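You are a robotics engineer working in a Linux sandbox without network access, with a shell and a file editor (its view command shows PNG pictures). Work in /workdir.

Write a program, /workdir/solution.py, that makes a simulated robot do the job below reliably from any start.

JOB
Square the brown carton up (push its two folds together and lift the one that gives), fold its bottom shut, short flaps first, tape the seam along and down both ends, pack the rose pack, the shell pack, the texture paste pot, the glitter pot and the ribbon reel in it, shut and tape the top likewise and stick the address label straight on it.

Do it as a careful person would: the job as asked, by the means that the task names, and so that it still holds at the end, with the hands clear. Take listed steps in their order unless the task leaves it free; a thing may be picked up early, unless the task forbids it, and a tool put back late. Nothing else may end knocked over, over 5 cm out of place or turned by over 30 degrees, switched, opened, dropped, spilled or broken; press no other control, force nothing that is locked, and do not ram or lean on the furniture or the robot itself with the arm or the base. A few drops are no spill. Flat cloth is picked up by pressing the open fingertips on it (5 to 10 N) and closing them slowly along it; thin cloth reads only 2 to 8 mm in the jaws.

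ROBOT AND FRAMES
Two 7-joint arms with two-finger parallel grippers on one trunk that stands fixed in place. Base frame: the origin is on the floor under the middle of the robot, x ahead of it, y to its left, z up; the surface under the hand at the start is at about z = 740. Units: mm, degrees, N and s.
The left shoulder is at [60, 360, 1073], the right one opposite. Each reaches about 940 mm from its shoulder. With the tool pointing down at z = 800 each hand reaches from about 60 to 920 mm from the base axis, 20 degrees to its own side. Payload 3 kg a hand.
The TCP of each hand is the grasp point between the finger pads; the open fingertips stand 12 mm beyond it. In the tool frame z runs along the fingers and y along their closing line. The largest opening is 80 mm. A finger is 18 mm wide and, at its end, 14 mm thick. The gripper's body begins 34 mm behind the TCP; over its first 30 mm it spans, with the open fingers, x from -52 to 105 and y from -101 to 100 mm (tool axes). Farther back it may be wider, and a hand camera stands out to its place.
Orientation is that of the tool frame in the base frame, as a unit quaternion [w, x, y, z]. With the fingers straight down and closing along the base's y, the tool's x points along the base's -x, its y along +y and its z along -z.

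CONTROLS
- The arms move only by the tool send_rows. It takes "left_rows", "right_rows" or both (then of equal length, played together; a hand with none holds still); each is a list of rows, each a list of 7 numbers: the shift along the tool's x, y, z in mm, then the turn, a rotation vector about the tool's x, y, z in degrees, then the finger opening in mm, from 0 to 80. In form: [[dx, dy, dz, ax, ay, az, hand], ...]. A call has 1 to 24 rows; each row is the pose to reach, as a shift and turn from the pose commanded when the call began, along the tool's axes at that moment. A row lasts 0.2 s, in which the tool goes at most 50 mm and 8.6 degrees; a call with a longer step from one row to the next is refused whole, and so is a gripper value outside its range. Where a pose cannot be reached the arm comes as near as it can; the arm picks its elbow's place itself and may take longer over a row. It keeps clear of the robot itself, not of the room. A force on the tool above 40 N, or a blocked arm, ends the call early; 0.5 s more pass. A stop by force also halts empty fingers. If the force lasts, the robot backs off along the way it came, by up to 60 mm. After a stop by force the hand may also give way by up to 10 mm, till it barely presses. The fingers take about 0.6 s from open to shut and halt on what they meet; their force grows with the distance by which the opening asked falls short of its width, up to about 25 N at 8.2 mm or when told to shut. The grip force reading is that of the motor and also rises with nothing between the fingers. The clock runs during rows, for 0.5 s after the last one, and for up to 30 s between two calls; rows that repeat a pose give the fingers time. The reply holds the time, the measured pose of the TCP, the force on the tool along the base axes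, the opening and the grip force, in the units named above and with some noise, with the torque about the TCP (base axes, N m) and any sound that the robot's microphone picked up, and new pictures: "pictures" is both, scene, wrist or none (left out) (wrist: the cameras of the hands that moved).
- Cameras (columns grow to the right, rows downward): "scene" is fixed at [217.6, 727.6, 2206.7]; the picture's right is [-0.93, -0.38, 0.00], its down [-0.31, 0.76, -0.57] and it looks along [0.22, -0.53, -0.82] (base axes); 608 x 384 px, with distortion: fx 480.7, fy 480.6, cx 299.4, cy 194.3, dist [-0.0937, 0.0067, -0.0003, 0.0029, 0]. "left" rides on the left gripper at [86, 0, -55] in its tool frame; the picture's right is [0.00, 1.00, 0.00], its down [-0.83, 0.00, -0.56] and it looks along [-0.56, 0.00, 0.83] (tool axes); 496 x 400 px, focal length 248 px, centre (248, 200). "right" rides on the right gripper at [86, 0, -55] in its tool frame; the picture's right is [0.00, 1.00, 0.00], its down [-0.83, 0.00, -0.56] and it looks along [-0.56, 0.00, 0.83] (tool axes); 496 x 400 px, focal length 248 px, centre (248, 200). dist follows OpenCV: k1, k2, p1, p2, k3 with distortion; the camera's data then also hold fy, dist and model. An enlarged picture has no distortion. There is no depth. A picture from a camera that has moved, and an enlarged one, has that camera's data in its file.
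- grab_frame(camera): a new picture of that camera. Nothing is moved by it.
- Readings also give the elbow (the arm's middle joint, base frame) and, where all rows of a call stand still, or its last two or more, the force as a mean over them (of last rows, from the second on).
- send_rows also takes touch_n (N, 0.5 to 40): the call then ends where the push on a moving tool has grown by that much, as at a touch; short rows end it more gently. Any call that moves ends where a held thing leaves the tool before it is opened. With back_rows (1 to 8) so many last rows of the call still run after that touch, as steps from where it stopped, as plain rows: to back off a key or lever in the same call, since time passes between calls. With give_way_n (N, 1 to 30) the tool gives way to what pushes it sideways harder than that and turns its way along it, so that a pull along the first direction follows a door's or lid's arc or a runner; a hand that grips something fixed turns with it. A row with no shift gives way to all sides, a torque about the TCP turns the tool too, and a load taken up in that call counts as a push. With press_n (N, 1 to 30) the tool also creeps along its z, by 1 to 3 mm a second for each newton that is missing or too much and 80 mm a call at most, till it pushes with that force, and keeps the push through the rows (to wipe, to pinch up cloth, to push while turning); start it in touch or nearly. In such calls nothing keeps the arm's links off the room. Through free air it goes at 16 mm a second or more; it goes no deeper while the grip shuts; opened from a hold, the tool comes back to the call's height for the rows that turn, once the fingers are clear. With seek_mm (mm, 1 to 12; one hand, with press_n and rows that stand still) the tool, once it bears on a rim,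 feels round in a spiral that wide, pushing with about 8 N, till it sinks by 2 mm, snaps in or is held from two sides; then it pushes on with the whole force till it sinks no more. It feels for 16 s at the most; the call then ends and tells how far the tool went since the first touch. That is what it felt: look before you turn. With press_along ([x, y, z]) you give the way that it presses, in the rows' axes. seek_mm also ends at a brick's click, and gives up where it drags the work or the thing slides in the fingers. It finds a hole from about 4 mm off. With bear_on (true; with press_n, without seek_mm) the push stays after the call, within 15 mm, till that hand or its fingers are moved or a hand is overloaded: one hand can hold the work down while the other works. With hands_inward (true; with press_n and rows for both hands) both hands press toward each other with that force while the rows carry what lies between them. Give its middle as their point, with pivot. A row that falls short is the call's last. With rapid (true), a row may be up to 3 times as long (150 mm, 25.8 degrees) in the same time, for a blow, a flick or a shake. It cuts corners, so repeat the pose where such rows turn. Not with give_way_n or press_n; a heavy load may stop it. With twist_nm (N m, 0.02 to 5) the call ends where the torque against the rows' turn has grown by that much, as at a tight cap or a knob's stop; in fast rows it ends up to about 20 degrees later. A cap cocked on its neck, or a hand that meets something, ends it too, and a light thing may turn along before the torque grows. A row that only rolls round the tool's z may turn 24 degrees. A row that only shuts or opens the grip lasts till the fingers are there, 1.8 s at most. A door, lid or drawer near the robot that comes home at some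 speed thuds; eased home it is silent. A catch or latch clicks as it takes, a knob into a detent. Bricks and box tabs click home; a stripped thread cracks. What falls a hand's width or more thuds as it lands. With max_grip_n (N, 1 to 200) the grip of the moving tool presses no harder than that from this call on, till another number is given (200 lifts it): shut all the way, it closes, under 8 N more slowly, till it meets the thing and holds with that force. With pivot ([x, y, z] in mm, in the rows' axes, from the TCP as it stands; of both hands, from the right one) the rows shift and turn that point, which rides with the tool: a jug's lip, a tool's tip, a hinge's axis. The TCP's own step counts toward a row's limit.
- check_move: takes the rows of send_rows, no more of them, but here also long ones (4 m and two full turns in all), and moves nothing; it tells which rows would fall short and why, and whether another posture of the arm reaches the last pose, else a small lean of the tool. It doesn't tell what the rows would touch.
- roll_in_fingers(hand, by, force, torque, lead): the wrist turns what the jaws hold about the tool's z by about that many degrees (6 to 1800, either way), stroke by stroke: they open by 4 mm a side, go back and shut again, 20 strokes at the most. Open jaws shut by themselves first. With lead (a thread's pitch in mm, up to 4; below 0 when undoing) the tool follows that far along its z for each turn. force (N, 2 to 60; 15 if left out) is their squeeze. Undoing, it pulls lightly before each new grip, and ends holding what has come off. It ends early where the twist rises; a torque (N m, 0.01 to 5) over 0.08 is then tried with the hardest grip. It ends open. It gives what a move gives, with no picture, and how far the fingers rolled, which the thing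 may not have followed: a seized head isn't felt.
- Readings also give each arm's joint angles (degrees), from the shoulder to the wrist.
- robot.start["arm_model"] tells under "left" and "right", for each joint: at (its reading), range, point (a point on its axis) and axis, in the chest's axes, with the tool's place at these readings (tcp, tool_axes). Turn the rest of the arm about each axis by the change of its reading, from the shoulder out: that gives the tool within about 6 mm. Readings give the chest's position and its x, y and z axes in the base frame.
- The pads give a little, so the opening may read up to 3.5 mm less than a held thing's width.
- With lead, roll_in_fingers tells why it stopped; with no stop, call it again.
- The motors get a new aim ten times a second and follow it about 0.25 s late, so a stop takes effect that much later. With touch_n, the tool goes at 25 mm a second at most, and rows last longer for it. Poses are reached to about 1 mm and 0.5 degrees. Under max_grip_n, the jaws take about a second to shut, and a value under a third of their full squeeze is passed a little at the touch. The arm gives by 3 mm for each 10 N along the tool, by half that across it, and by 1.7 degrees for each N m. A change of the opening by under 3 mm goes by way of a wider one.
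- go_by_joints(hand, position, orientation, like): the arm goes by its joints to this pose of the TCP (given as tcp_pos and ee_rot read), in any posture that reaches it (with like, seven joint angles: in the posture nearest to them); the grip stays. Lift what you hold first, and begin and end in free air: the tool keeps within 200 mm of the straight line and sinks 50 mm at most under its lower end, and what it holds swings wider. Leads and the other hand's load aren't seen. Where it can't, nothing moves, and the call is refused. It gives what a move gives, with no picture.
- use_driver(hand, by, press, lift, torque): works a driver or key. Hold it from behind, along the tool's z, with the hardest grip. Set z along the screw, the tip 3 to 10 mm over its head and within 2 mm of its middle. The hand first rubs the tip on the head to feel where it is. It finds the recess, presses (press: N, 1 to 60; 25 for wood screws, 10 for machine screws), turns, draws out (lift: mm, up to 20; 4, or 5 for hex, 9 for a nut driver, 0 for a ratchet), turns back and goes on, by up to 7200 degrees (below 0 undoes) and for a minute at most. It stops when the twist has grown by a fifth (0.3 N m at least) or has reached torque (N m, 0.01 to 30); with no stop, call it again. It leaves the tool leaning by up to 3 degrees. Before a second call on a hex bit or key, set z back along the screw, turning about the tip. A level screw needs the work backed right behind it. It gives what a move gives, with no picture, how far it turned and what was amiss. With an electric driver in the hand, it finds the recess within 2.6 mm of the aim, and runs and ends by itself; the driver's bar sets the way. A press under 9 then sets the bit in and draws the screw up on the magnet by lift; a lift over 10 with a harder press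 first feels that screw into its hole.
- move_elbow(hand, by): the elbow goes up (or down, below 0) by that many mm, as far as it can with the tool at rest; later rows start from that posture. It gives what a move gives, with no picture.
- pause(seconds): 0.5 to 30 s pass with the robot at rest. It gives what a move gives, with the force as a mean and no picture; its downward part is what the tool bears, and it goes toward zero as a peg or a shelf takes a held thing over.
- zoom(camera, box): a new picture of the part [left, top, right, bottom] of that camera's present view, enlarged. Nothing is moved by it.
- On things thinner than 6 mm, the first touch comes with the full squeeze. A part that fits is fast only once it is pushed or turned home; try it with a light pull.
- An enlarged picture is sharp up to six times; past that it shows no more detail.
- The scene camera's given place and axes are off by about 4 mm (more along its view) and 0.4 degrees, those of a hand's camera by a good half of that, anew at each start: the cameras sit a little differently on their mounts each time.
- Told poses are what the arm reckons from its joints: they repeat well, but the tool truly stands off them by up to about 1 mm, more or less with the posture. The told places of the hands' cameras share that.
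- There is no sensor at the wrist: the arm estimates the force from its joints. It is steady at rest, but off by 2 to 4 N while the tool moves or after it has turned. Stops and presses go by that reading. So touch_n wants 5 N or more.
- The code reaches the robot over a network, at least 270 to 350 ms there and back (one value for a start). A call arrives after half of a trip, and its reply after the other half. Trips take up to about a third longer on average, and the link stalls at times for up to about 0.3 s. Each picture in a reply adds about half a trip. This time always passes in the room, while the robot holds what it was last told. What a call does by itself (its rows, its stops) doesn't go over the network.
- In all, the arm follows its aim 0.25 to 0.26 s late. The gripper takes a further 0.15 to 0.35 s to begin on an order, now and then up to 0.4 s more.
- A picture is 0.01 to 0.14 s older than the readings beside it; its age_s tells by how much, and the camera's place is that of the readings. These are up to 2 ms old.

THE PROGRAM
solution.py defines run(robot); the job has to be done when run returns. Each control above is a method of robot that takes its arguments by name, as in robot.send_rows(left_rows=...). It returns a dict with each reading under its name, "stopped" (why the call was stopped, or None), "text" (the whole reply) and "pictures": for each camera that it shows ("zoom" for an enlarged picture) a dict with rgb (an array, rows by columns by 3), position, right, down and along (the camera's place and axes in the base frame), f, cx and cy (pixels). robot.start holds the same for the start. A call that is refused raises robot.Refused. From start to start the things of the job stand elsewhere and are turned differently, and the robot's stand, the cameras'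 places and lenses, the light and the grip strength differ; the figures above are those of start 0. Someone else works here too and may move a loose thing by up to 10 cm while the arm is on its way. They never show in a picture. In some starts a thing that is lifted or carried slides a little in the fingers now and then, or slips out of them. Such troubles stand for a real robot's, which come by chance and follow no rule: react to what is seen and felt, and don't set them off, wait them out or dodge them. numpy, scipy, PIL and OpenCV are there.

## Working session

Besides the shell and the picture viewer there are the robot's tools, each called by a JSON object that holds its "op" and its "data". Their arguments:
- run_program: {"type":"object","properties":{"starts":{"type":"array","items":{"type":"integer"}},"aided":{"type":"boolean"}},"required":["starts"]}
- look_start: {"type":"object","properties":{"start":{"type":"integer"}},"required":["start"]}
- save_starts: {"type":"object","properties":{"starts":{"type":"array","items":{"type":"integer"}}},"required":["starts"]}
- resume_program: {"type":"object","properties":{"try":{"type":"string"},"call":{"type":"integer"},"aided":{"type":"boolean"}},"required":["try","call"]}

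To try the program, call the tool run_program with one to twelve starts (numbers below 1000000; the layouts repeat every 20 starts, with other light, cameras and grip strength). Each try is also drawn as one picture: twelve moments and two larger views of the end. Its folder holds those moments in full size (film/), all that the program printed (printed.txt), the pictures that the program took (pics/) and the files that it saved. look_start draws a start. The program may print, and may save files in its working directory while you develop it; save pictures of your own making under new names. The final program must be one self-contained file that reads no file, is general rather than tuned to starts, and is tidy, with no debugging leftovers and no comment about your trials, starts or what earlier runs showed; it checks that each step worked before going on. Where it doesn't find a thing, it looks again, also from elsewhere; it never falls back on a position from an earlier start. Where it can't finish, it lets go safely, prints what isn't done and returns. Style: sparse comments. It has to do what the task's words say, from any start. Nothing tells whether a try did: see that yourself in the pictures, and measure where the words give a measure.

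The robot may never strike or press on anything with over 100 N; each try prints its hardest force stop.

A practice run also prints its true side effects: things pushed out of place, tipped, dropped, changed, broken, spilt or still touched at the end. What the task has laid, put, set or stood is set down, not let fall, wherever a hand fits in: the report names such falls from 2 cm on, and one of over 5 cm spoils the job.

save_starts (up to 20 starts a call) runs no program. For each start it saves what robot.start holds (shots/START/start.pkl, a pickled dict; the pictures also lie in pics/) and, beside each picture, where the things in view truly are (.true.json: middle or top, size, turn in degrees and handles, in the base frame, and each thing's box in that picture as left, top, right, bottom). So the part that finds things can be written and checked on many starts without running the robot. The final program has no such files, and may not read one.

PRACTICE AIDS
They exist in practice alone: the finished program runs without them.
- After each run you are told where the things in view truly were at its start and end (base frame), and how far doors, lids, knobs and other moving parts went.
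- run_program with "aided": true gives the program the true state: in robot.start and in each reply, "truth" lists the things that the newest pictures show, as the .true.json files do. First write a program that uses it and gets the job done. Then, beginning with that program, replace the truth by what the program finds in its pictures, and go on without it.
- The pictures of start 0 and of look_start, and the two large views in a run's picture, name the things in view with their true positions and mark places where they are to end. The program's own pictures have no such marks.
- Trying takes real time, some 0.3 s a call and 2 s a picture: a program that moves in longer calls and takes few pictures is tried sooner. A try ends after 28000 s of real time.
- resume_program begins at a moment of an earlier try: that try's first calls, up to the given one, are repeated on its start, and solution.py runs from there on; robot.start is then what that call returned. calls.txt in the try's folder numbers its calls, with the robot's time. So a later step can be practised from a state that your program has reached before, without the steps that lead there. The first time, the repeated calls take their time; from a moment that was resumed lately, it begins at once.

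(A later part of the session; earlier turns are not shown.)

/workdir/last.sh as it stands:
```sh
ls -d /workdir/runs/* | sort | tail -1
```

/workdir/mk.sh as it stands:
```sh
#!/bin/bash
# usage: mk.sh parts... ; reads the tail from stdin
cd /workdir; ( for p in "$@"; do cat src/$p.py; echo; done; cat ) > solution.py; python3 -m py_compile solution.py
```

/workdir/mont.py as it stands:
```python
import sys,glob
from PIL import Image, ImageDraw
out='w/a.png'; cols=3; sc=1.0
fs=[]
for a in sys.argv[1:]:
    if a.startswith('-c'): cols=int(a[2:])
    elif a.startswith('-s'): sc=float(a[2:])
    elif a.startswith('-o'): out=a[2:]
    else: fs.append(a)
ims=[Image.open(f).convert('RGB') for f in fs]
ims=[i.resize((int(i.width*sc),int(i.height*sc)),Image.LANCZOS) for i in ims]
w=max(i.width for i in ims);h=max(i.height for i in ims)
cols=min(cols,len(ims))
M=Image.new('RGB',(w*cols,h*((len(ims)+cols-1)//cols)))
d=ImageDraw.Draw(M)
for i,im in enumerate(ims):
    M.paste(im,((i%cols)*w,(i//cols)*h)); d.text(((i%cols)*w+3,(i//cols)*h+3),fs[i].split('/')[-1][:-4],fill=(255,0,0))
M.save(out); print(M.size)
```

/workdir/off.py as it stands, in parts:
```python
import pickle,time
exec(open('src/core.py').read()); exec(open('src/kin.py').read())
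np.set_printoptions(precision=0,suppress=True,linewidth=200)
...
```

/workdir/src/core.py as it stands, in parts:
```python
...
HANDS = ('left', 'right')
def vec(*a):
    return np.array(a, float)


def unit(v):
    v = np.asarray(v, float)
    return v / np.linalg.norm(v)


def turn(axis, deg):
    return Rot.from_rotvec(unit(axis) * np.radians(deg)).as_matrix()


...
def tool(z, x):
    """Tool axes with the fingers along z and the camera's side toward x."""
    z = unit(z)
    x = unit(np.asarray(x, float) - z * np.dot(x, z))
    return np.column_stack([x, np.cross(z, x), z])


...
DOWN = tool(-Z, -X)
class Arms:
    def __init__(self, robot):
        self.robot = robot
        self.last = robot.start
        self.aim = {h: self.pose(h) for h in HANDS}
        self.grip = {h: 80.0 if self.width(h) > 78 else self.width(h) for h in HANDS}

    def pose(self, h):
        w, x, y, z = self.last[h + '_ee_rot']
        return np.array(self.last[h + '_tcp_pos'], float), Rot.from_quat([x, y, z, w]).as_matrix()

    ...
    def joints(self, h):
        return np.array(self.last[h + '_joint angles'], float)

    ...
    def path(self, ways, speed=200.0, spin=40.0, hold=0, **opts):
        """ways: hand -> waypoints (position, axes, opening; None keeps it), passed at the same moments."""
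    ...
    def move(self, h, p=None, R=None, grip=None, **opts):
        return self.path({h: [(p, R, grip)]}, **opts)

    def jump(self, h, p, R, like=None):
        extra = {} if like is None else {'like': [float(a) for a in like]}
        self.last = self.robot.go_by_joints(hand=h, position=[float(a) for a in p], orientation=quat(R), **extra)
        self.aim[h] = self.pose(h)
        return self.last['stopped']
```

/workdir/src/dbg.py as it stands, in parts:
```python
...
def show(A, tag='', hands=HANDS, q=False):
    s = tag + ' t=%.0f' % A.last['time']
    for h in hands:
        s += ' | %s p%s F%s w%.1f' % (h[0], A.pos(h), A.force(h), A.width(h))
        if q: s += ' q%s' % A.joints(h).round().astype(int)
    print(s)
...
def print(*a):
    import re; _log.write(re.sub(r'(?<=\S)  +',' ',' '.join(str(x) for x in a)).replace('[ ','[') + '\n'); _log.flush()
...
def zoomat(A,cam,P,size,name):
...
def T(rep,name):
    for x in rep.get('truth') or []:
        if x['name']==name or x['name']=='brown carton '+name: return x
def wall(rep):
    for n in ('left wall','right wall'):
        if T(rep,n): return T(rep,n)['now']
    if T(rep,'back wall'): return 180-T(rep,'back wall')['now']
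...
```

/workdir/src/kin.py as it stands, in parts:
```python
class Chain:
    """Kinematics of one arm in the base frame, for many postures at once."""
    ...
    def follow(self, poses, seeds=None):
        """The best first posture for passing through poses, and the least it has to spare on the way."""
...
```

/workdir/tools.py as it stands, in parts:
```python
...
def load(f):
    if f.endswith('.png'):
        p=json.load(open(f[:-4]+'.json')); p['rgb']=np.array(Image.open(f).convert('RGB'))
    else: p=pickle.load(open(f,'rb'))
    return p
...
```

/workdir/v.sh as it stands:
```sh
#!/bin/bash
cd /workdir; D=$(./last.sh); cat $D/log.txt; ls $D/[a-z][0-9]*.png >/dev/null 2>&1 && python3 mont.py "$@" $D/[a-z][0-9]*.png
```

```bash
cd /workdir; python3 - <<'E'
s=open('src/core.py').read()
s=s.replace("""        self.aim = {h: self.pose(h) for h in HANDS}
""","""        self.aim = {h: self.pose(h) for h in HANDS}
        self.chain = {h: Chain(first_reply(robot), h) for h in HANDS}
""",1)
s+='''
    def ready(self, h, poses):
        """Go to the first of these poses, in free air, in a posture that serves for all of them."""
        q, best, _ = self.chain[h].follow(poses)
        _, spare, _ = self.chain[h].follow([self.pose(h)] + list(poses), self.joints(h)[None])
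        self.aim[h] = self.pose(h)
        if spare >= min(best - 2, 10) and spare > 0:
            self.move(h, *poses[0][:2], speed=240)
        else:
            print('   jump', h, q.round(), round(best), round(spare))
            self.jump(h, *poses[0][:2], like=q)
'''
open('src/core.py','w').write(s)
E
cat >> src/dbg.py <<'E'
def first_reply(robot):
    return robot.start if 'arm_model' in robot.start else ARM0
def carton_truth(rep):
    """centre, axes (a: left->right, b: front->back, c: to bottom), theta"""
    th=np.radians(wall(rep)); d=vec(np.cos(th),np.sin(th),0); n=vec(np.sin(th),-np.cos(th),0)
    FL,FR=vec(-100,0,0)-70*d,vec(100,0,0)-70*d; RB,BL=FR+140*d,FL+140*d
    mid={'front':(FL+FR)/2-Y*1.75,'back':(RB+BL)/2+Y*1.75,'right':(FR+RB)/2+n*1.75,'left':(FL+BL)/2-n*1.75}
    piv={'right':FR,'back':RB,'left':BL}; M=[];W=[]
    for k in mid:
        x=T(rep,k+' wall' if k!='front' else 'brown carton')
        if x:
            M.append(mid[k]);W.append(x['centre'])
            if k in piv: M.append(piv[k]);W.append(x['pivot'])
        for e,s in (('bottom',1),('top',-1)):
            x=T(rep,'%s %s flap'%(k,e))
            if x: M.append(mid[k]+Z*s*(50.7 if k in('front','back') else 46.7));W.append(x['pivot'])
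    M=np.array(M);W=np.array(W,float)
    R=Rot.align_vectors(W-W.mean(0),M-M.mean(0))[0].as_matrix()
    return W.mean(0)-R@M.mean(0),R,np.degrees(th)
def state(A,name=None,size=350,cams=()):
    r=zoomat(A,'scene',A.focus,size,name) if name else A.robot.grab_frame(camera='scene')
    r=dict(r); r['truth']=list(r['truth'])
    for cam in cams:
        have={x['name'] for x in r['truth']}
        r['truth']+=[x for x in A.robot.grab_frame(camera=cam)['truth'] if x['name'] not in have]
    s=' '.join('%s=%.0f'%(''.join(w[0] if w!='back' else 'k' for w in x['name'].split()[2:-1]),x['now']) for x in sorted(r['truth'],key=lambda x:x['name'][::-1]) if 'flap' in x['name'] and abs(x['now'])>1.5)
    if wall(r) is None: print('    unseen',s); return None
    c,R,th=carton_truth(r)
    print('    carton',c,'az %.1f'%np.degrees(np.arctan2(R[1,0],R[0,0])),'bottom dir',(R[:,2]*100).round(),'th %.0f'%th,s)
    A.focus=c; A.rep=r
    return c,R,th
def begin(robot,focus,grip=None):
    A=Arms(robot); A.focus=vec(*focus)
    if 'scene' in robot.start.get('pictures',{}): A.scene0=robot.start['pictures']['scene']
    else: A.scene0=robot.grab_frame(camera='scene')['pictures']['scene']
    if grip: A.grip.update(grip)
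    return A
E
python3 - <<'E'
import pickle
S=pickle.load(open('/workdir/shots/0/start.pkl','rb'))
open('/workdir/src/dbg.py','a').write('ARM0=%r\n'%{k:S[k] for k in ('arm_model','chest axes','chest position')})
E
./mk.sh core kin dbg <<'E'
def tip(A,c,e,half,z0,dz,deg,shift):
    """e: from the left hand to the right one."""
    def P(h,a,gap,z,t=0):
        n=e*(1 if h=='left' else -1); ps=np.radians(30); Q=turn(-e,a)
        R=Q@tool(n*np.cos(ps)-Z*np.sin(ps),Z)
        corner=c+shift*t-n*(half+gap)+Z*(z0+z)
        return corner-R@vec(9,0,12),R,50
    a=deg/2
    for h in HANDS: A.ready(h,[P(h,0,30,120),P(h,-a,20,0),P(h,a,0,dz,1)])
    A.path({h:[P(h,-a,25,30),P(h,-a,15,0)] for h in HANDS},speed=150); show(A,q=1)
    A.path({h:[P(h,-a,-3.5,0)] for h in HANDS},speed=25,hold=2); show(A); state(A,'a0')
    A.path({h:[P(h,-a,-3.5,15)]+[P(h,-a+deg*t,-3.5,15+dz*t+50*np.sin(np.pi*t),t) for t in np.linspace(0,1,7)[1:]] for h in HANDS},speed=100,spin=25,hold=1); show(A); state(A,'a1')
    A.path({h:[P(h,a,-3.5,dz,1)] for h in HANDS},speed=25,hold=1); show(A)
    A.path({h:[P(h,a,20,dz,1),P(h,0,60,dz+60,1),P(h,0,60,dz+160,1)] for h in HANDS},speed=150)
def run(robot):
    A=begin(robot,(500,-300,820))
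    c,R,th=state(A)
    e=unit(R[:,0]*vec(1,1,0))
    tip(A,c,e,103.5,10,121.7-73.5,90,vec(10,0,0))
    c,R,th=state(A,'a2')
    e=unit(R[:,0]*vec(1,1,0)); az=np.degrees(np.arctan2(e[1],e[0]))
    def P(c,az,z):
        Q=turn(Z,az); return vec(c[0],c[1],740+243.4-15+z)+Q@vec(0,-71.7,0),tool(-Z,Q@-X)
    A.move('left',vec(480,100,1100),DOWN)
    A.ready('right',[P(c,az,60),P(c,az,0),P(vec(500,-300),15,0)])
    A.move('right',*P(c,az,0),50,speed=100); A.move('right',grip=0); show(A,q=1)
    A.path({'right':[P(c,az,10)]+[P(c[:2]+(vec(500,-300)-c[:2])*t,az+(15-az)*t,10) for t in (.25,.5,.75,1)]+[P(vec(500,-300),15,0)]},speed=100)
    A.move('right',grip=40,hold=2); A.move('right',*P(vec(500,-300),15,60))
    state(A,'a3')
E
```

```text
(no output)
```

{"op": "resume_program", "data": {"try": "010_start5", "call": 48, "aided": true}}

```text
start 5: the program ran to its end; ended at 138 s after 20 calls; force stops 0; side effects: none; picture: runs/015_start5/film.png
truly, at the start (base frame, mm): rose pack middle [539.0, 110.0, 761.0], turned 93.0 degrees; brown carton inside top [452.0, -285.0, 813.0], turned -84.0 degrees; shell pack middle [532.0, 230.0, 759.0], turned 93.0 degrees; texture paste pot middle [450.0, 86.0, 766.0], turned 93.0 degrees; glitter pot middle [446.0, 166.0, 765.0], turned 93.0 degrees; ribbon reel middle [441.0, 246.0, 759.0], turned 93.0 degrees; address label middle [682.0, 38.0, 815.0], turned -81.0 degrees; brown carton back top flap middle [596.0, -412.0, 751.0], turned to 0.0 degrees (shut 90.0, open 0.0); brown carton back wall middle [510.0, -420.0, 751.0], turned to 178.0 degrees (shut 90.0, open 0.0); label feeder middle [720.0, 44.0, 777.0], turned -81.0 degrees; brown carton back bottom flap middle [424.0, -428.0,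 751.0], turned to 0.0 degrees (shut 90.0, open 0.0); brown carton front top flap middle [583.0, -272.0, 742.0], turned to 0.0 degrees (shut 90.0, open 0.0); brown carton left top flap middle [576.0, -243.0, 748.0], turned to 0.0 degrees (shut 90.0, open 0.0); brown carton left wall middle [494.0, -251.0, 748.0], turned to 2.0 degrees (shut 90.0, open 0.0); teal tape gun middle [597.0, -630.0, 769.0], turned -9.0 degrees; brown carton front bottom flap middle [411.0, -289.0, 742.0], turned to 0.0 degrees (shut 90.0, open 0.0)
truly, at the end (base frame, mm): rose pack middle [539.0, 110.0, 761.0], turned 93.0 degrees; brown carton inside top [498.0, -300.0, 906.0], turned 15.0 degrees; texture paste pot middle [450.0, 86.0, 766.0], turned 93.0 degrees; glitter pot middle [446.0, 166.0, 765.0], turned 93.0 degrees; address label middle [682.0, 38.0, 815.0], turned -81.0 degrees; brown carton front bottom flap middle [517.0, -369.0, 948.0], turned to 0.0 degrees (shut 90.0, open 0.0); brown carton left bottom flap middle [409.0, -324.0, 944.0], turned to 0.0 degrees (shut 90.0, open 0.0); brown carton right bottom flap middle [606.0, -272.0, 944.0], turned to -0.0 degrees (shut 90.0, open 0.0); brown carton back bottom flap middle [498.0, -227.0, 948.0], turned to 0.0 degrees (shut 90.0, open 0.0); brown carton left wall middle [409.0, -324.0, 861.0], turned to 82.3 degrees (shut 90.0, open 0.0); brown carton right wall middle [606.0, -272.0, 861.0], turned to 82.3 degrees (shut 90.0, open 0.0); brown carton back wall middle [498.0, -227.0, 861.0], turned to 97.7 degrees (shut 90.0, open 0.0); brown carton left top flap middle [409.0, -324.0, 779.0], turned to 0.0 degrees (shut 90.0, open 0.0); brown carton right top flap middle [606.0, -272.0, 779.0], turned to -0.0 degrees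 (shut 90.0, open 0.0); brown carton back top flap middle [498.0, -227.0, 775.0], turned to 0.3 degrees (shut 90.0, open 0.0); order board middle [491.0, 168.0, 743.0], turned 93.0 degrees
truly, parts that move: brown carton back top flap turns from 90 (shut) to 0 (open) degrees: 0 at the start, 0 to 0.3 on the way, 0.3 at the end; brown carton back wall turns from 90 (shut) to 0 (open) degrees: 178 at the start, 88.9 to 178 on the way, 97.7 at the end; brown carton back bottom flap turns from 90 (shut) to 0 (open) degrees: 0 at the start, 0 to 0 on the way, 0 at the end; brown carton front top flap turns from 90 (shut) to 0 (open) degrees: 0 at the start, 0 to 0.3 on the way, 0.3 at the end; brown carton left top flap turns from 90 (shut) to 0 (open) degrees: 0 at the start, 0 to 0 on the way, 0 at the end; brown carton left wall turns from 90 (shut) to 0 (open) degrees: 2 at the start, 2 to 91.1 on the way, 82.3 at the end; brown carton front bottom flap turns from 90 (shut) to 0 (open) degrees: 0 at the start, 0 to 0.2 on the way, 0 at the end; brown carton left bottom flap turns from 90 (shut) to 0 (open) degrees: 0 at the start, 0 to 0 on the way, 0 at the end
```

```bash
cd /workdir; ./v.sh -c4 -s0.7; tail -1 $(./last.sh)/calls.txt
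```

```text
    carton [499.6 -321.6 813.5] az -84.2 bottom dir [-99. -10. -0.] th 86 
   note: left hand out of reach, approached as far as the arm can: row 9 (row 9: the arm would meet the other arm; short by 26.0 mm and 5.0 degrees)
 t=107 | l p[487.2 -189.2 822.3] F[-0.2 0.2 2.5] w50.1 q[28 43 23 108 163 35 -56] | r p[514. -453.7 822.3] F[0.5 1. 5.6] w50.1 q[-38 31 5 128 66 74 -28]
 t=109 | l p[488.9 -203.7 820.7] F[-1.1 8.5 0.9] w49.8 | r p[512.1 -440.1 823.5] F[1.3 -7.1 5.6] w50.1
    carton [500. -321.8 814. ] az -84.5 bottom dir [-100. -10. -0.] th 90 
 t=115 | l p[497.8 -203.6 884.6] F[-0.8 5.2 0.6] w50.1 | r p[520.2 -440. 885.7] F[-0.7 -4.1 6.6] w50.1
    carton [500.5 -322.5 885.8] az -85.2 bottom dir [0. 0. 100.] th 91 
 t=117 | l p[497.4 -203.8 869.5] F[-1.9 5.1 1.1] w50.1 | r p[519.9 -440.4 871. ] F[-1.1 -4.1 7.9] w50.1
    carton [499.8 -320.4 861.2] az -84.3 bottom dir [0. -0. 100.] th 89 
 t=130 | l p[480.7 100.2 1099.5] F[-0.3 -2. 0.2] w50.1 q[0 -12 30 126 6 65 26] | r p[428.1 -327.3 968.6] F[-2.5 3.3 5. ] w3.0 q[-23 -25 30 158 17 45 77]
    carton [507.5 -298. 861.2] az 14.9 bottom dir [0. 0. 100.] th 82 
(1700, 268)
68 137.8 s zoom
```

View /workdir/w/a.png

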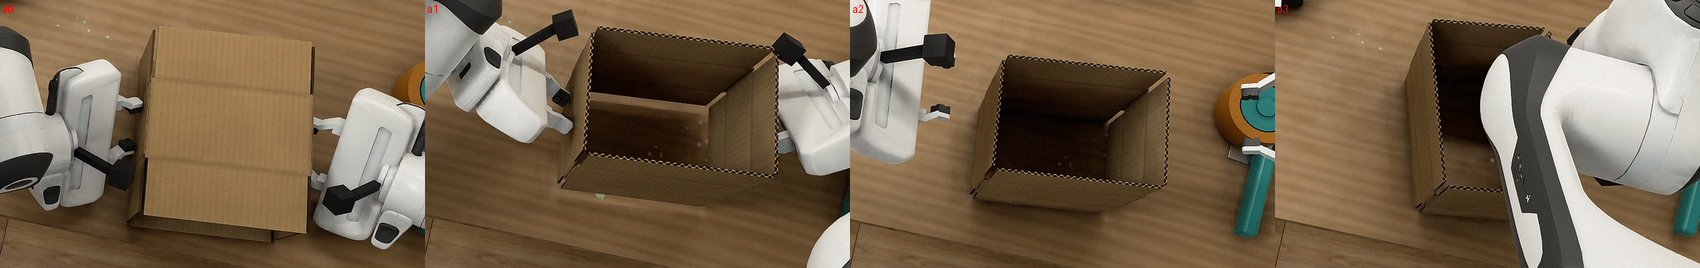

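```bash
cd /workdir && ls && cat mk.sh v.sh last.sh && cat src/core.py src/kin.py src/dbg.py
```

```text
__pycache__
last.sh
mk.sh
mont.py
off.py
pics
runs
shots
solution.py
src
start0
tools.py
v.sh
w
#!/bin/bash
# usage: mk.sh parts... ; reads the tail from stdin
cd /workdir; ( for p in "$@"; do cat src/$p.py; echo; done; cat ) > solution.py; python3 -m py_compile solution.py
#!/bin/bash
cd /workdir; D=$(./last.sh); cat $D/log.txt; ls $D/[a-z][0-9]*.png >/dev/null 2>&1 && python3 mont.py "$@" $D/[a-z][0-9]*.png
ls -d /workdir/runs/* | sort | tail -1
import numpy as np
import cv2
from scipy.spatial.transform import Rotation as Rot

X, Y, Z = np.eye(3)
HANDS = ('left', 'right')


def vec(*a):
    return np.array(a, float)


def unit(v):
    v = np.asarray(v, float)
    return v / np.linalg.norm(v)


def turn(axis, deg):
    return Rot.from_rotvec(unit(axis) * np.radians(deg)).as_matrix()


def rotvec(R):
    return np.degrees(Rot.from_matrix(R).as_rotvec())


def tool(z, x):
    """Tool axes with the fingers along z and the camera's side toward x."""
    z = unit(z)
    x = unit(np.asarray(x, float) - z * np.dot(x, z))
    return np.column_stack([x, np.cross(z, x), z])


def quat(R):
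    q = Rot.from_matrix(R).as_quat()
    return [float(q[3]), float(q[0]), float(q[1]), float(q[2])]


DOWN = tool(-Z, -X)


class Arms:
    def __init__(self, robot):
        self.robot = robot
        self.last = robot.start
        self.aim = {h: self.pose(h) for h in HANDS}
        self.chain = {h: Chain(first_reply(robot), h) for h in HANDS}
        self.grip = {h: 80.0 if self.width(h) > 78 else self.width(h) for h in HANDS}

    def pose(self, h):
        w, x, y, z = self.last[h + '_ee_rot']
        return np.array(self.last[h + '_tcp_pos'], float), Rot.from_quat([x, y, z, w]).as_matrix()

    def pos(self, h):
        return self.pose(h)[0]

    def force(self, h):
        return np.array(self.last[h + '_force'], float)

    def width(self, h):
        return float(self.last[h + '_grip_width'])

    def joints(self, h):
        return np.array(self.last[h + '_joint angles'], float)

    def play(self, tracks, **opts):
        """tracks: hand -> list of (position, axes, opening), one for each row."""
        n = len(next(iter(tracks.values())))
        for a in range(0, n, 24):
            args = {}
            for h, track in tracks.items():
                p0, R0 = self.aim[h]
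                args[h + '_rows'] = [[*map(float, R0.T @ (p - p0)), *map(float, rotvec(R0.T @ R)), float(g)]
                                     for p, R, g in track[a:a + 24]]
            self.last = self.robot.send_rows(**args, **opts)
            for h, track in tracks.items():
                p, R, g = track[a:a + 24][-1]
                self.aim[h], self.grip[h] = (p, R), g
            why = self.last['stopped']
            if not why and any(np.linalg.norm(self.pos(h) - self.aim[h][0]) > 12 for h in tracks) and not any(k in opts for k in ('press_n', 'give_way_n')):
                why = 'fell short'
            if why or any(k in opts for k in ('press_n', 'give_way_n')):
                for h in tracks:
                    self.aim[h] = self.pose(h)
            note(self.last)
            if why:
                return why
        return None

    def path(self, ways, speed=200.0, spin=40.0, hold=0, **opts):
        """ways: hand -> waypoints (position, axes, opening; None keeps it), passed at the same moments."""
        now = {h: (*self.aim[h], self.grip[h]) for h in ways}
        tracks = {h: [] for h in ways}
        for k in range(len(next(iter(ways.values())))):
            nxt = {}
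            for h, way in ways.items():
                w = tuple(way[k]) + (None,) * (3 - len(way[k]))
                nxt[h] = tuple(a if b is None else np.asarray(b, float) for a, b in zip(now[h], w))
            n = 1
            for h in ways:
                n = max(n, int(np.ceil(np.linalg.norm(nxt[h][0] - now[h][0]) / (0.2 * speed) - 1e-6)),
                        int(np.ceil(np.linalg.norm(rotvec(now[h][1].T @ nxt[h][1])) / (0.2 * spin) - 1e-6)))
            for h in ways:
                (p0, R0, _), (p1, R1, g) = now[h], nxt[h]
                r = Rot.from_matrix(R0.T @ R1).as_rotvec()
                tracks[h] += [(p0 + (p1 - p0) * i / n, R0 @ Rot.from_rotvec(r * i / n).as_matrix(), float(g))
                              for i in range(1, n + 1)]
            now = nxt
        for h in ways:
            tracks[h] += [tracks[h][-1]] * hold
        return self.play(tracks, **opts)

    def move(self, h, p=None, R=None, grip=None, **opts):
        return self.path({h: [(p, R, grip)]}, **opts)

    def jump(self, h, p, R, like=None):
        extra = {} if like is None else {'like': [float(a) for a in like]}
        self.last = self.robot.go_by_joints(hand=h, position=[float(a) for a in p], orientation=quat(R), **extra)
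        self.aim[h] = self.pose(h)
        return self.last['stopped']

    def ready(self, h, poses):
        """Go to the first of these poses, in free air, in a posture that serves for all of them."""
        q, best, _ = self.chain[h].follow(poses)
        _, spare, _ = self.chain[h].follow([self.pose(h)] + list(poses), self.joints(h)[None])
        self.aim[h] = self.pose(h)
        if spare >= min(best - 2, 10) and spare > 0:
            self.move(h, *poses[0][:2], speed=240)
        else:
            print('   jump', h, q.round(), round(best), round(spare))
            self.jump(h, *poses[0][:2], like=q)


class Chain:
    """Kinematics of one arm in the base frame, for many postures at once."""

    def __init__(self, start, hand):
        m = start['arm_model'][hand]
        C, c = np.array(start['chest axes'], float).T, np.array(start['chest position'], float)
        self.at = np.array(m['at'], float)
        self.lo, self.hi = np.array(m['range'], float).T
        self.points = np.array(m['point'], float) @ C.T + c
        self.axes = np.array([unit(C @ np.array(a)) for a in m['axis']])
        self.skews = np.array([np.cross(np.eye(3), a) for a in self.axes])
        self.tcp = C @ np.array(m['tcp'], float) + c
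        self.R = Rot.from_matrix(C @ np.array(m['tool_axes'], float).T).as_matrix()
        self.seeds = np.array([[15 - s, 25, s, 115, w, 55, r]
                               for s in (-50, 0, 50) for w in (-80, 0, 80) for r in (-150, -45, 60)], float)

    def forward(self, q):
        a = np.radians(q - self.at)[:, :, None, None]
        turns = np.eye(3) + np.sin(a) * self.skews + (1 - np.cos(a)) * (self.skews @ self.skews)
        R, t = np.tile(np.eye(3), (len(q), 1, 1)), 0.0
        points, axes = np.zeros((2, len(q), 7, 3))
        for i in range(7):
            points[:, i], axes[:, i] = R @ self.points[i] + t, R @ self.axes[i]
            R = R @ turns[:, i]
            t = points[:, i] - R @ self.points[i]
        return R @ self.tcp + t, R @ self.R, points, axes

    def inverse(self, p, R, q, rounds):
        """The postures reached from q, and how many degrees each has to spare (below 0: not reached)."""
        mid, half = (self.lo + self.hi) / 2, (self.hi - self.lo) / 2
        for k in range(rounds + 1):
            p1, R1, points, axes = self.forward(q)
            err = np.c_[(p - p1) / 300, Rot.from_matrix(R @ R1.transpose(0, 2, 1)).as_rotvec()]
            size = np.linalg.norm(err, axis=1)
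            if k == rounds:
                break
            Jt = np.concatenate([np.cross(axes, p1[:, None] - points) / 300, axes], axis=2)
            J = Jt.transpose(0, 2, 1)
            Ji = Jt @ np.linalg.inv(J @ Jt + 2e-3 * np.eye(6))
            dq = Ji @ (err * np.minimum(1, 0.6 / (size[:, None] + 1e-9)))[..., None]
            if k < rounds - 3:
                strain = ((q - mid) / half) ** 5 + q * vec(0, 0, 0.002, 0, 0, 0, 0)
                dq -= 0.4 * (np.eye(7) - Ji @ J) @ strain[..., None]
            q = np.clip(q + np.degrees(np.clip(dq[..., 0], -0.6, 0.6)), self.lo, self.hi)
        spare = np.minimum(np.minimum(q - self.lo, self.hi - q).min(axis=1), (q[:, 3] - 28) / 2)
        return q, np.where(size < 0.006, spare, -1 - 100 * size)

    def follow(self, poses, seeds=None):
        """The best first posture for passing through poses, and the least it has to spare on the way."""
        first, spare = self.inverse(*poses[0][:2], self.seeds if seeds is None else seeds, 25)
        q = first
        for (p0, R0, *_), (p1, R1, *_) in zip(poses, poses[1:]):
            r = Rot.from_matrix(R0.T @ R1).as_rotvec()
            n = int(max(np.linalg.norm(p1 - p0) / 80, np.linalg.norm(r) / 0.3)) + 1
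            for i in range(1, n + 1):
                q, s = self.inverse(p0 + (p1 - p0) * i / n, R0 @ Rot.from_rotvec(r * i / n).as_matrix(), q, 7)
                spare = np.minimum(spare, s)
        k = np.argmax(np.minimum(spare, 25) - 0.05 * np.abs(first[:, 2]))
        return first[k], spare[k], q[k]

from PIL import Image
import pickle
np.set_printoptions(precision=1, suppress=True, linewidth=200)
def show(A, tag='', hands=HANDS, q=False):
    s = tag + ' t=%.0f' % A.last['time']
    for h in hands:
        s += ' | %s p%s F%s w%.1f' % (h[0], A.pos(h), A.force(h), A.width(h))
        if q: s += ' q%s' % A.joints(h).round().astype(int)
    print(s)
def truth(rep, pat=''):
    t = rep.get('truth')
    if isinstance(t, dict): t = t.get('things', t)
    for x in (t or []):
        if isinstance(x, dict) and pat in x['name']:
            print('   ', {k: v for k, v in x.items() if k not in ('box', 'moves', 'shut_open')})
import sys
_log = open('log.txt', 'w')
def print(*a):
    import re; _log.write(re.sub(r'(?<=\S)  +',' ',' '.join(str(x) for x in a)).replace('[ ','[') + '\n'); _log.flush()
def campose(eye, target, up):
    along=unit(target-eye); right=unit(np.cross(along,up)); down=np.cross(along,right)
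    C=np.column_stack([right,down,along]); Ct=np.column_stack([[0,1,0],[-0.827,0,-0.562],[-0.562,0,0.827]])
    R=Rot.from_matrix(C@Ct.T).as_matrix()
    return eye-R@vec(86,0,-55),R
def dproj(pic,P):
    d=np.asarray(P,float)-np.array(pic['position'])
    z=d@np.array(pic['along'])
    return np.array([pic['cx']+pic['f']*(d@np.array(pic['right']))/z, pic['cy']+pic['f']*(d@np.array(pic['down']))/z]),z
def keep(pic,name):
    Image.fromarray(np.asarray(pic['rgb'])).save(name+'.png'); pickle.dump(pic,open(name+'.pkl','wb'))
def zoomat(A,cam,P,size,name):
    if cam=='scene': pic=A.scene0; W,H=608,384
    else:
        p,R=A.pose(cam); W,H=496,400
        pic=dict(position=p+R@vec(86,0,-55),right=R@Y,down=R@vec(-0.827,0,-0.562),along=R@vec(-0.562,0,0.827),f=248,cx=248,cy=200)
    (u,v),z=dproj(pic,P); hh=min(size/2*pic['f']/z,H/2); hw=hh*W/H
    u=np.clip(u,hw,W-hw); v=np.clip(v,hh,H-hh)
    r=A.robot.zoom(camera=cam,box=[int(u-hw),int(v-hh),int(u+hw),int(v+hh)])
    keep(r['pictures']['zoom'],name); return r
def snap(A,cam,name):
    r=A.robot.grab_frame(camera=cam); keep(r['pictures'][cam],name)
    if cam=='scene': A.scene0=r['pictures'][cam]
    return r
_std=('time','stops so far','left_tcp','left_ee','left_force','left_mean','left_wrist','left_grip','left_joint','left_elbow','right_tcp','right_ee','right_force','right_mean','right_wrist','right_grip','right_joint','right_elbow','chest','left joints allow','right joints allow')
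def note(rep):
    for l in rep['text'].split('\n'):
        if l and not l.startswith(_std) and 'by as much as was asked' not in l: print('   note:',l.replace('the force on the tool changed by as much as was asked','touch').replace("; the commanded pose now lies on the row's line, as far along as the tool got",'')[:300])
def angles(rep):
    t=rep.get('truth') or []
    s=' '.join('%s=%.0f'%(''.join(w[0] if w!='back' else 'k' for w in x['name'].split()[2:]),x['now']) for x in sorted(t,key=lambda x:x['name'][::-1]) if 'now' in x)
    for x in t:
        if x['name'] in('brown carton','brown carton inside'): s+=' | %s %s y%s t%s'%(x['name'][6:],x.get('centre',x.get('top')),x['yaw'],x.get('tilt'))
    print('   ',s)
def T(rep,name):
    for x in rep.get('truth') or []:
        if x['name']==name or x['name']=='brown carton '+name: return x
def wall(rep):
    for n in ('left wall','right wall'):
        if T(rep,n): return T(rep,n)['now']
    if T(rep,'back wall'): return 180-T(rep,'back wall')['now']
def ft(A,h,tag=''):
    print(tag,'p',A.pos(h),'F',A.last.get(h+'_mean force',A.last[h+'_force']),'M',A.last[h+'_wrist_torque'],'w',A.width(h),A.last[h+'_grip_force'])
def gun(rep):
    g=T(rep,'teal tape gun')
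    if g: print('    gun',g['centre'],g['handles'],g['yaw'],g['tilt'])
def first_reply(robot):
    return robot.start if 'arm_model' in robot.start else ARM0
def carton_truth(rep):
    """centre, axes (a: left->right, b: front->back, c: to bottom), theta"""
    th=np.radians(wall(rep)); d=vec(np.cos(th),np.sin(th),0); n=vec(np.sin(th),-np.cos(th),0)
    FL,FR=vec(-100,0,0)-70*d,vec(100,0,0)-70*d; RB,BL=FR+140*d,FL+140*d
    mid={'front':(FL+FR)/2-Y*1.75,'back':(RB+BL)/2+Y*1.75,'right':(FR+RB)/2+n*1.75,'left':(FL+BL)/2-n*1.75}
    piv={'right':FR,'back':RB,'left':BL}; M=[];W=[]
    for k in mid:
        x=T(rep,k+' wall' if k!='front' else 'brown carton')
        if x:
            M.append(mid[k]);W.append(x['centre'])
            if k in piv: M.append(piv[k]);W.append(x['pivot'])
        for e,s in (('bottom',1),('top',-1)):
            x=T(rep,'%s %s flap'%(k,e))
            if x: M.append(mid[k]+Z*s*(50.7 if k in('front','back') else 46.7));W.append(x['pivot'])
    M=np.array(M);W=np.array(W,float)
    R=Rot.align_vectors(W-W.mean(0),M-M.mean(0))[0].as_matrix()
    return W.mean(0)-R@M.mean(0),R,np.degrees(th)
def state(A,name=None,size=350,cams=()):
    r=zoomat(A,'scene',A.focus,size,name) if name else A.robot.grab_frame(camera='scene')
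    r=dict(r); r['truth']=list(r['truth'])
    for cam in cams:
        have={x['name'] for x in r['truth']}
        r['truth']+=[x for x in A.robot.grab_frame(camera=cam)['truth'] if x['name'] not in have]
    s=' '.join('%s=%.0f'%(''.join(w[0] if w!='back' else 'k' for w in x['name'].split()[2:-1]),x['now']) for x in sorted(r['truth'],key=lambda x:x['name'][::-1]) if 'flap' in x['name'] and abs(x['now'])>1.5)
    if wall(r) is None: print('    unseen',s); return None
    c,R,th=carton_truth(r)
    print('    carton',c,'az %.1f'%np.degrees(np.arctan2(R[1,0],R[0,0])),'bottom dir',(R[:,2]*100).round(),'th %.0f'%th,s)
    A.focus=c; A.rep=r
    return c,R,th
def begin(robot,focus,grip=None):
    A=Arms(robot); A.focus=vec(*focus)
    if 'scene' in robot.start.get('pictures',{}): A.scene0=robot.start['pictures']['scene']
    else: A.scene0=robot.grab_frame(camera='scene')['pictures']['scene']
    if grip: A.grip.update(grip)
    return A
ARM0={'arm_model': {'left': {'at': [15.12, -3.96, 6.65, 133.88, 0.49, 50.02, 21.48], 'range': [[-164.0, 164.0], [-99.0, 99.0], [-164.0, 164.0], [6.0, 174.0], [-164.0, 164.0], [-33.0, 179.0], [-209.0, 119.0]], 'point': [[60.0, 360.0, 0.0], [60.0, 360.0, 0.0], [38.9, 365.7, 315.2], [115.4, 335.1, 320.9], [438.5, 207.8, 137.6], [438.5, 207.8, 137.6], [520.6, 175.7, 30.7]], 'axis': [[0.0, 0.0, -1.0], [0.2609, 0.9654, 0.0], [0.0666, -0.018, -0.9976], [0.3706, 0.9287, 0.008], [-0.7139, 0.2794, 0.642], [0.3655, 0.9308, 0.0014], [-0.0012, -0.0011, 1.0]], 'slides': [False, False, False, False, False, False, False], 'tcp': [520.7, 175.8, -69.3], 'tool_axes': [[-1.0, -0.0007, -0.0012], [-0.0007, 1.0, 0.0011], [0.0012, 0.0011, -1.0]]}, 'right': {'at': [-0.96, -22.02, 0.01, 143.01, 0.01, 59.07, -0.92], 'range': [[-164.0, 164.0], [-99.0, 99.0], [-164.0,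 164.0], [6.0, 174.0], [-164.0, 164.0], [-33.0, 179.0], [-209.0, 119.0]], 'point': [[60.0, -360.0, 0.0], [60.0, -360.0, 0.0], [-58.5, -358.0, 292.9], [18.0, -359.3, 323.9], [389.6, -365.5, 196.9], [389.6, -365.5, 196.9], [477.5, -366.9, 89.8]], 'axis': [[0.0, 0.0, 1.0], [0.0167, 0.9999, 0.0], [-0.3749, 0.0063, 0.927], [0.0166, 0.9999, 0.0], [0.8572, -0.0143, -0.5148], [0.0167, 0.9999, 0.0001], [-0.0009, 0.0002, -1.0]], 'slides': [False, False, False, False, False, False, False], 'tcp': [477.4, -366.9, -10.2], 'tool_axes': [[-1.0, 0.0007, 0.0009], [0.0007, 1.0, 0.0002], [-0.0009, 0.0002, -1.0]]}}, 'chest axes': [[1.0, 0.0, 0.0], [0.0, 1.0, 0.0], [0.0, 0.0, 1.0]], 'chest position': [0.0, -0.1, 1073.0]}
```

```bash
cd /workdir && sed -n '/^def run/,$p' runs/015_start5/solution.py; ls runs; sed -n '/^def run/,$p' runs/010_start5/solution.py
```

```text
def run(robot):
    A=begin(robot,(500,-300,820))
    c,R,th=state(A)
    e=unit(R[:,0]*vec(1,1,0))
    tip(A,c,e,103.5,10,121.7-73.5,90,vec(10,0,0))
    c,R,th=state(A,'a2')
    e=unit(R[:,0]*vec(1,1,0)); az=np.degrees(np.arctan2(e[1],e[0]))
    def P(c,az,z):
        Q=turn(Z,az); return vec(c[0],c[1],740+243.4-15+z)+Q@vec(0,-71.7,0),tool(-Z,Q@-X)
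    A.move('left',vec(480,100,1100),DOWN)
    A.ready('right',[P(c,az,60),P(c,az,0),P(vec(500,-300),15,0)])
    A.move('right',*P(c,az,0),50,speed=100); A.move('right',grip=0); show(A,q=1)
    A.path({'right':[P(c,az,10)]+[P(c[:2]+(vec(500,-300)-c[:2])*t,az+(15-az)*t,10) for t in (.25,.5,.75,1)]+[P(vec(500,-300),15,0)]},speed=100)
    A.move('right',grip=40,hold=2); A.move('right',*P(vec(500,-300),15,60))
    state(A,'a3')
002_start1
003_start5
004_start5
005_start5
006_start7
007_start5
008_start5
009_start5
010_start5
011_start5
012_start5
013_start5
014_start5
015_start5
def run(robot):
    A=Arms(robot); snap(A,'scene','s'); A.grip={'left':0,'right':0}
    c=vec(500,-316,740); e1=turn(Z,-84)@X; up=np.cross(Z,e1)
    def RL(t): a=np.radians(t); return tool(-Z*np.cos(a)+e1*np.sin(a),-e1)
    def V(th,pre,back=0):
        t=np.radians(th); r=e1*np.cos(t)+Z*np.sin(t); b=e1*np.cos(t/2)+Z*np.sin(t/2)
        f=c+e1*100+Z*3.5+r*(140-pre)
        d=(20-3.5/np.cos(t/2))/np.tan(t/2)
        return f+b*(12-d+back),tool(-b,-up),40
    A.move('left',c-e1*117+Z*16.5,RL(26),speed=60)
    A.path({'right':[(A.pos('right')+e1*30+Z*50,),V(56,0,60)]});show(A,q=1)
    A.path({'right':[V(56,0),V(66,1),V(76,3),V(78,6)]},speed=40,hold=2); show(A)
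    angles(zoomat(A,'scene',c+Z*50,350,'a0'))
    A.move('left',c-e1*300+Z*120,RL(26),speed=100); show(A)
    angles(robot.grab_frame(camera='scene'))
    for th in (90,110,130,145):
        A.path({'right':[V(th-6,6),V(th,6 if th<125 else 3)]},speed=40,hold=2); show(A,hands=['right'])
        angles(robot.grab_frame(camera='scene'))
    A.path({'right':[V(th,0) for th in (135,125,115)]},speed=40,hold=2); show(A,hands=['right'])
    A.path({'right':[V(th,0) for th in (105,95)]+[V(90,0,60)]},speed=40,hold=2); show(A,hands=['right'])
    angles(zoomat(A,'scene',c+Z*50,350,'a1'))
    h=vec(480,-120,1100)
    A.path({'right':[(A.pos('right')+Z*100,),(h,DOWN,80)]})
    p,R=campose(h+vec(0,330,60),h+Z*60,Z); A.path({'left':[(p+Y*50,R,80),(p,R)]}); show(A,q=1)
    zoomat(A,'left',h+Z*80,300,'b0'); pickle.dump(A.pose('right'),open('b0p.pkl','wb'))
    A.move('right',h,turn(Z,90)@DOWN)
    zoomat(A,'left',h+Z*80,300,'b1'); pickle.dump(A.pose('right'),open('b1p.pkl','wb'))
```

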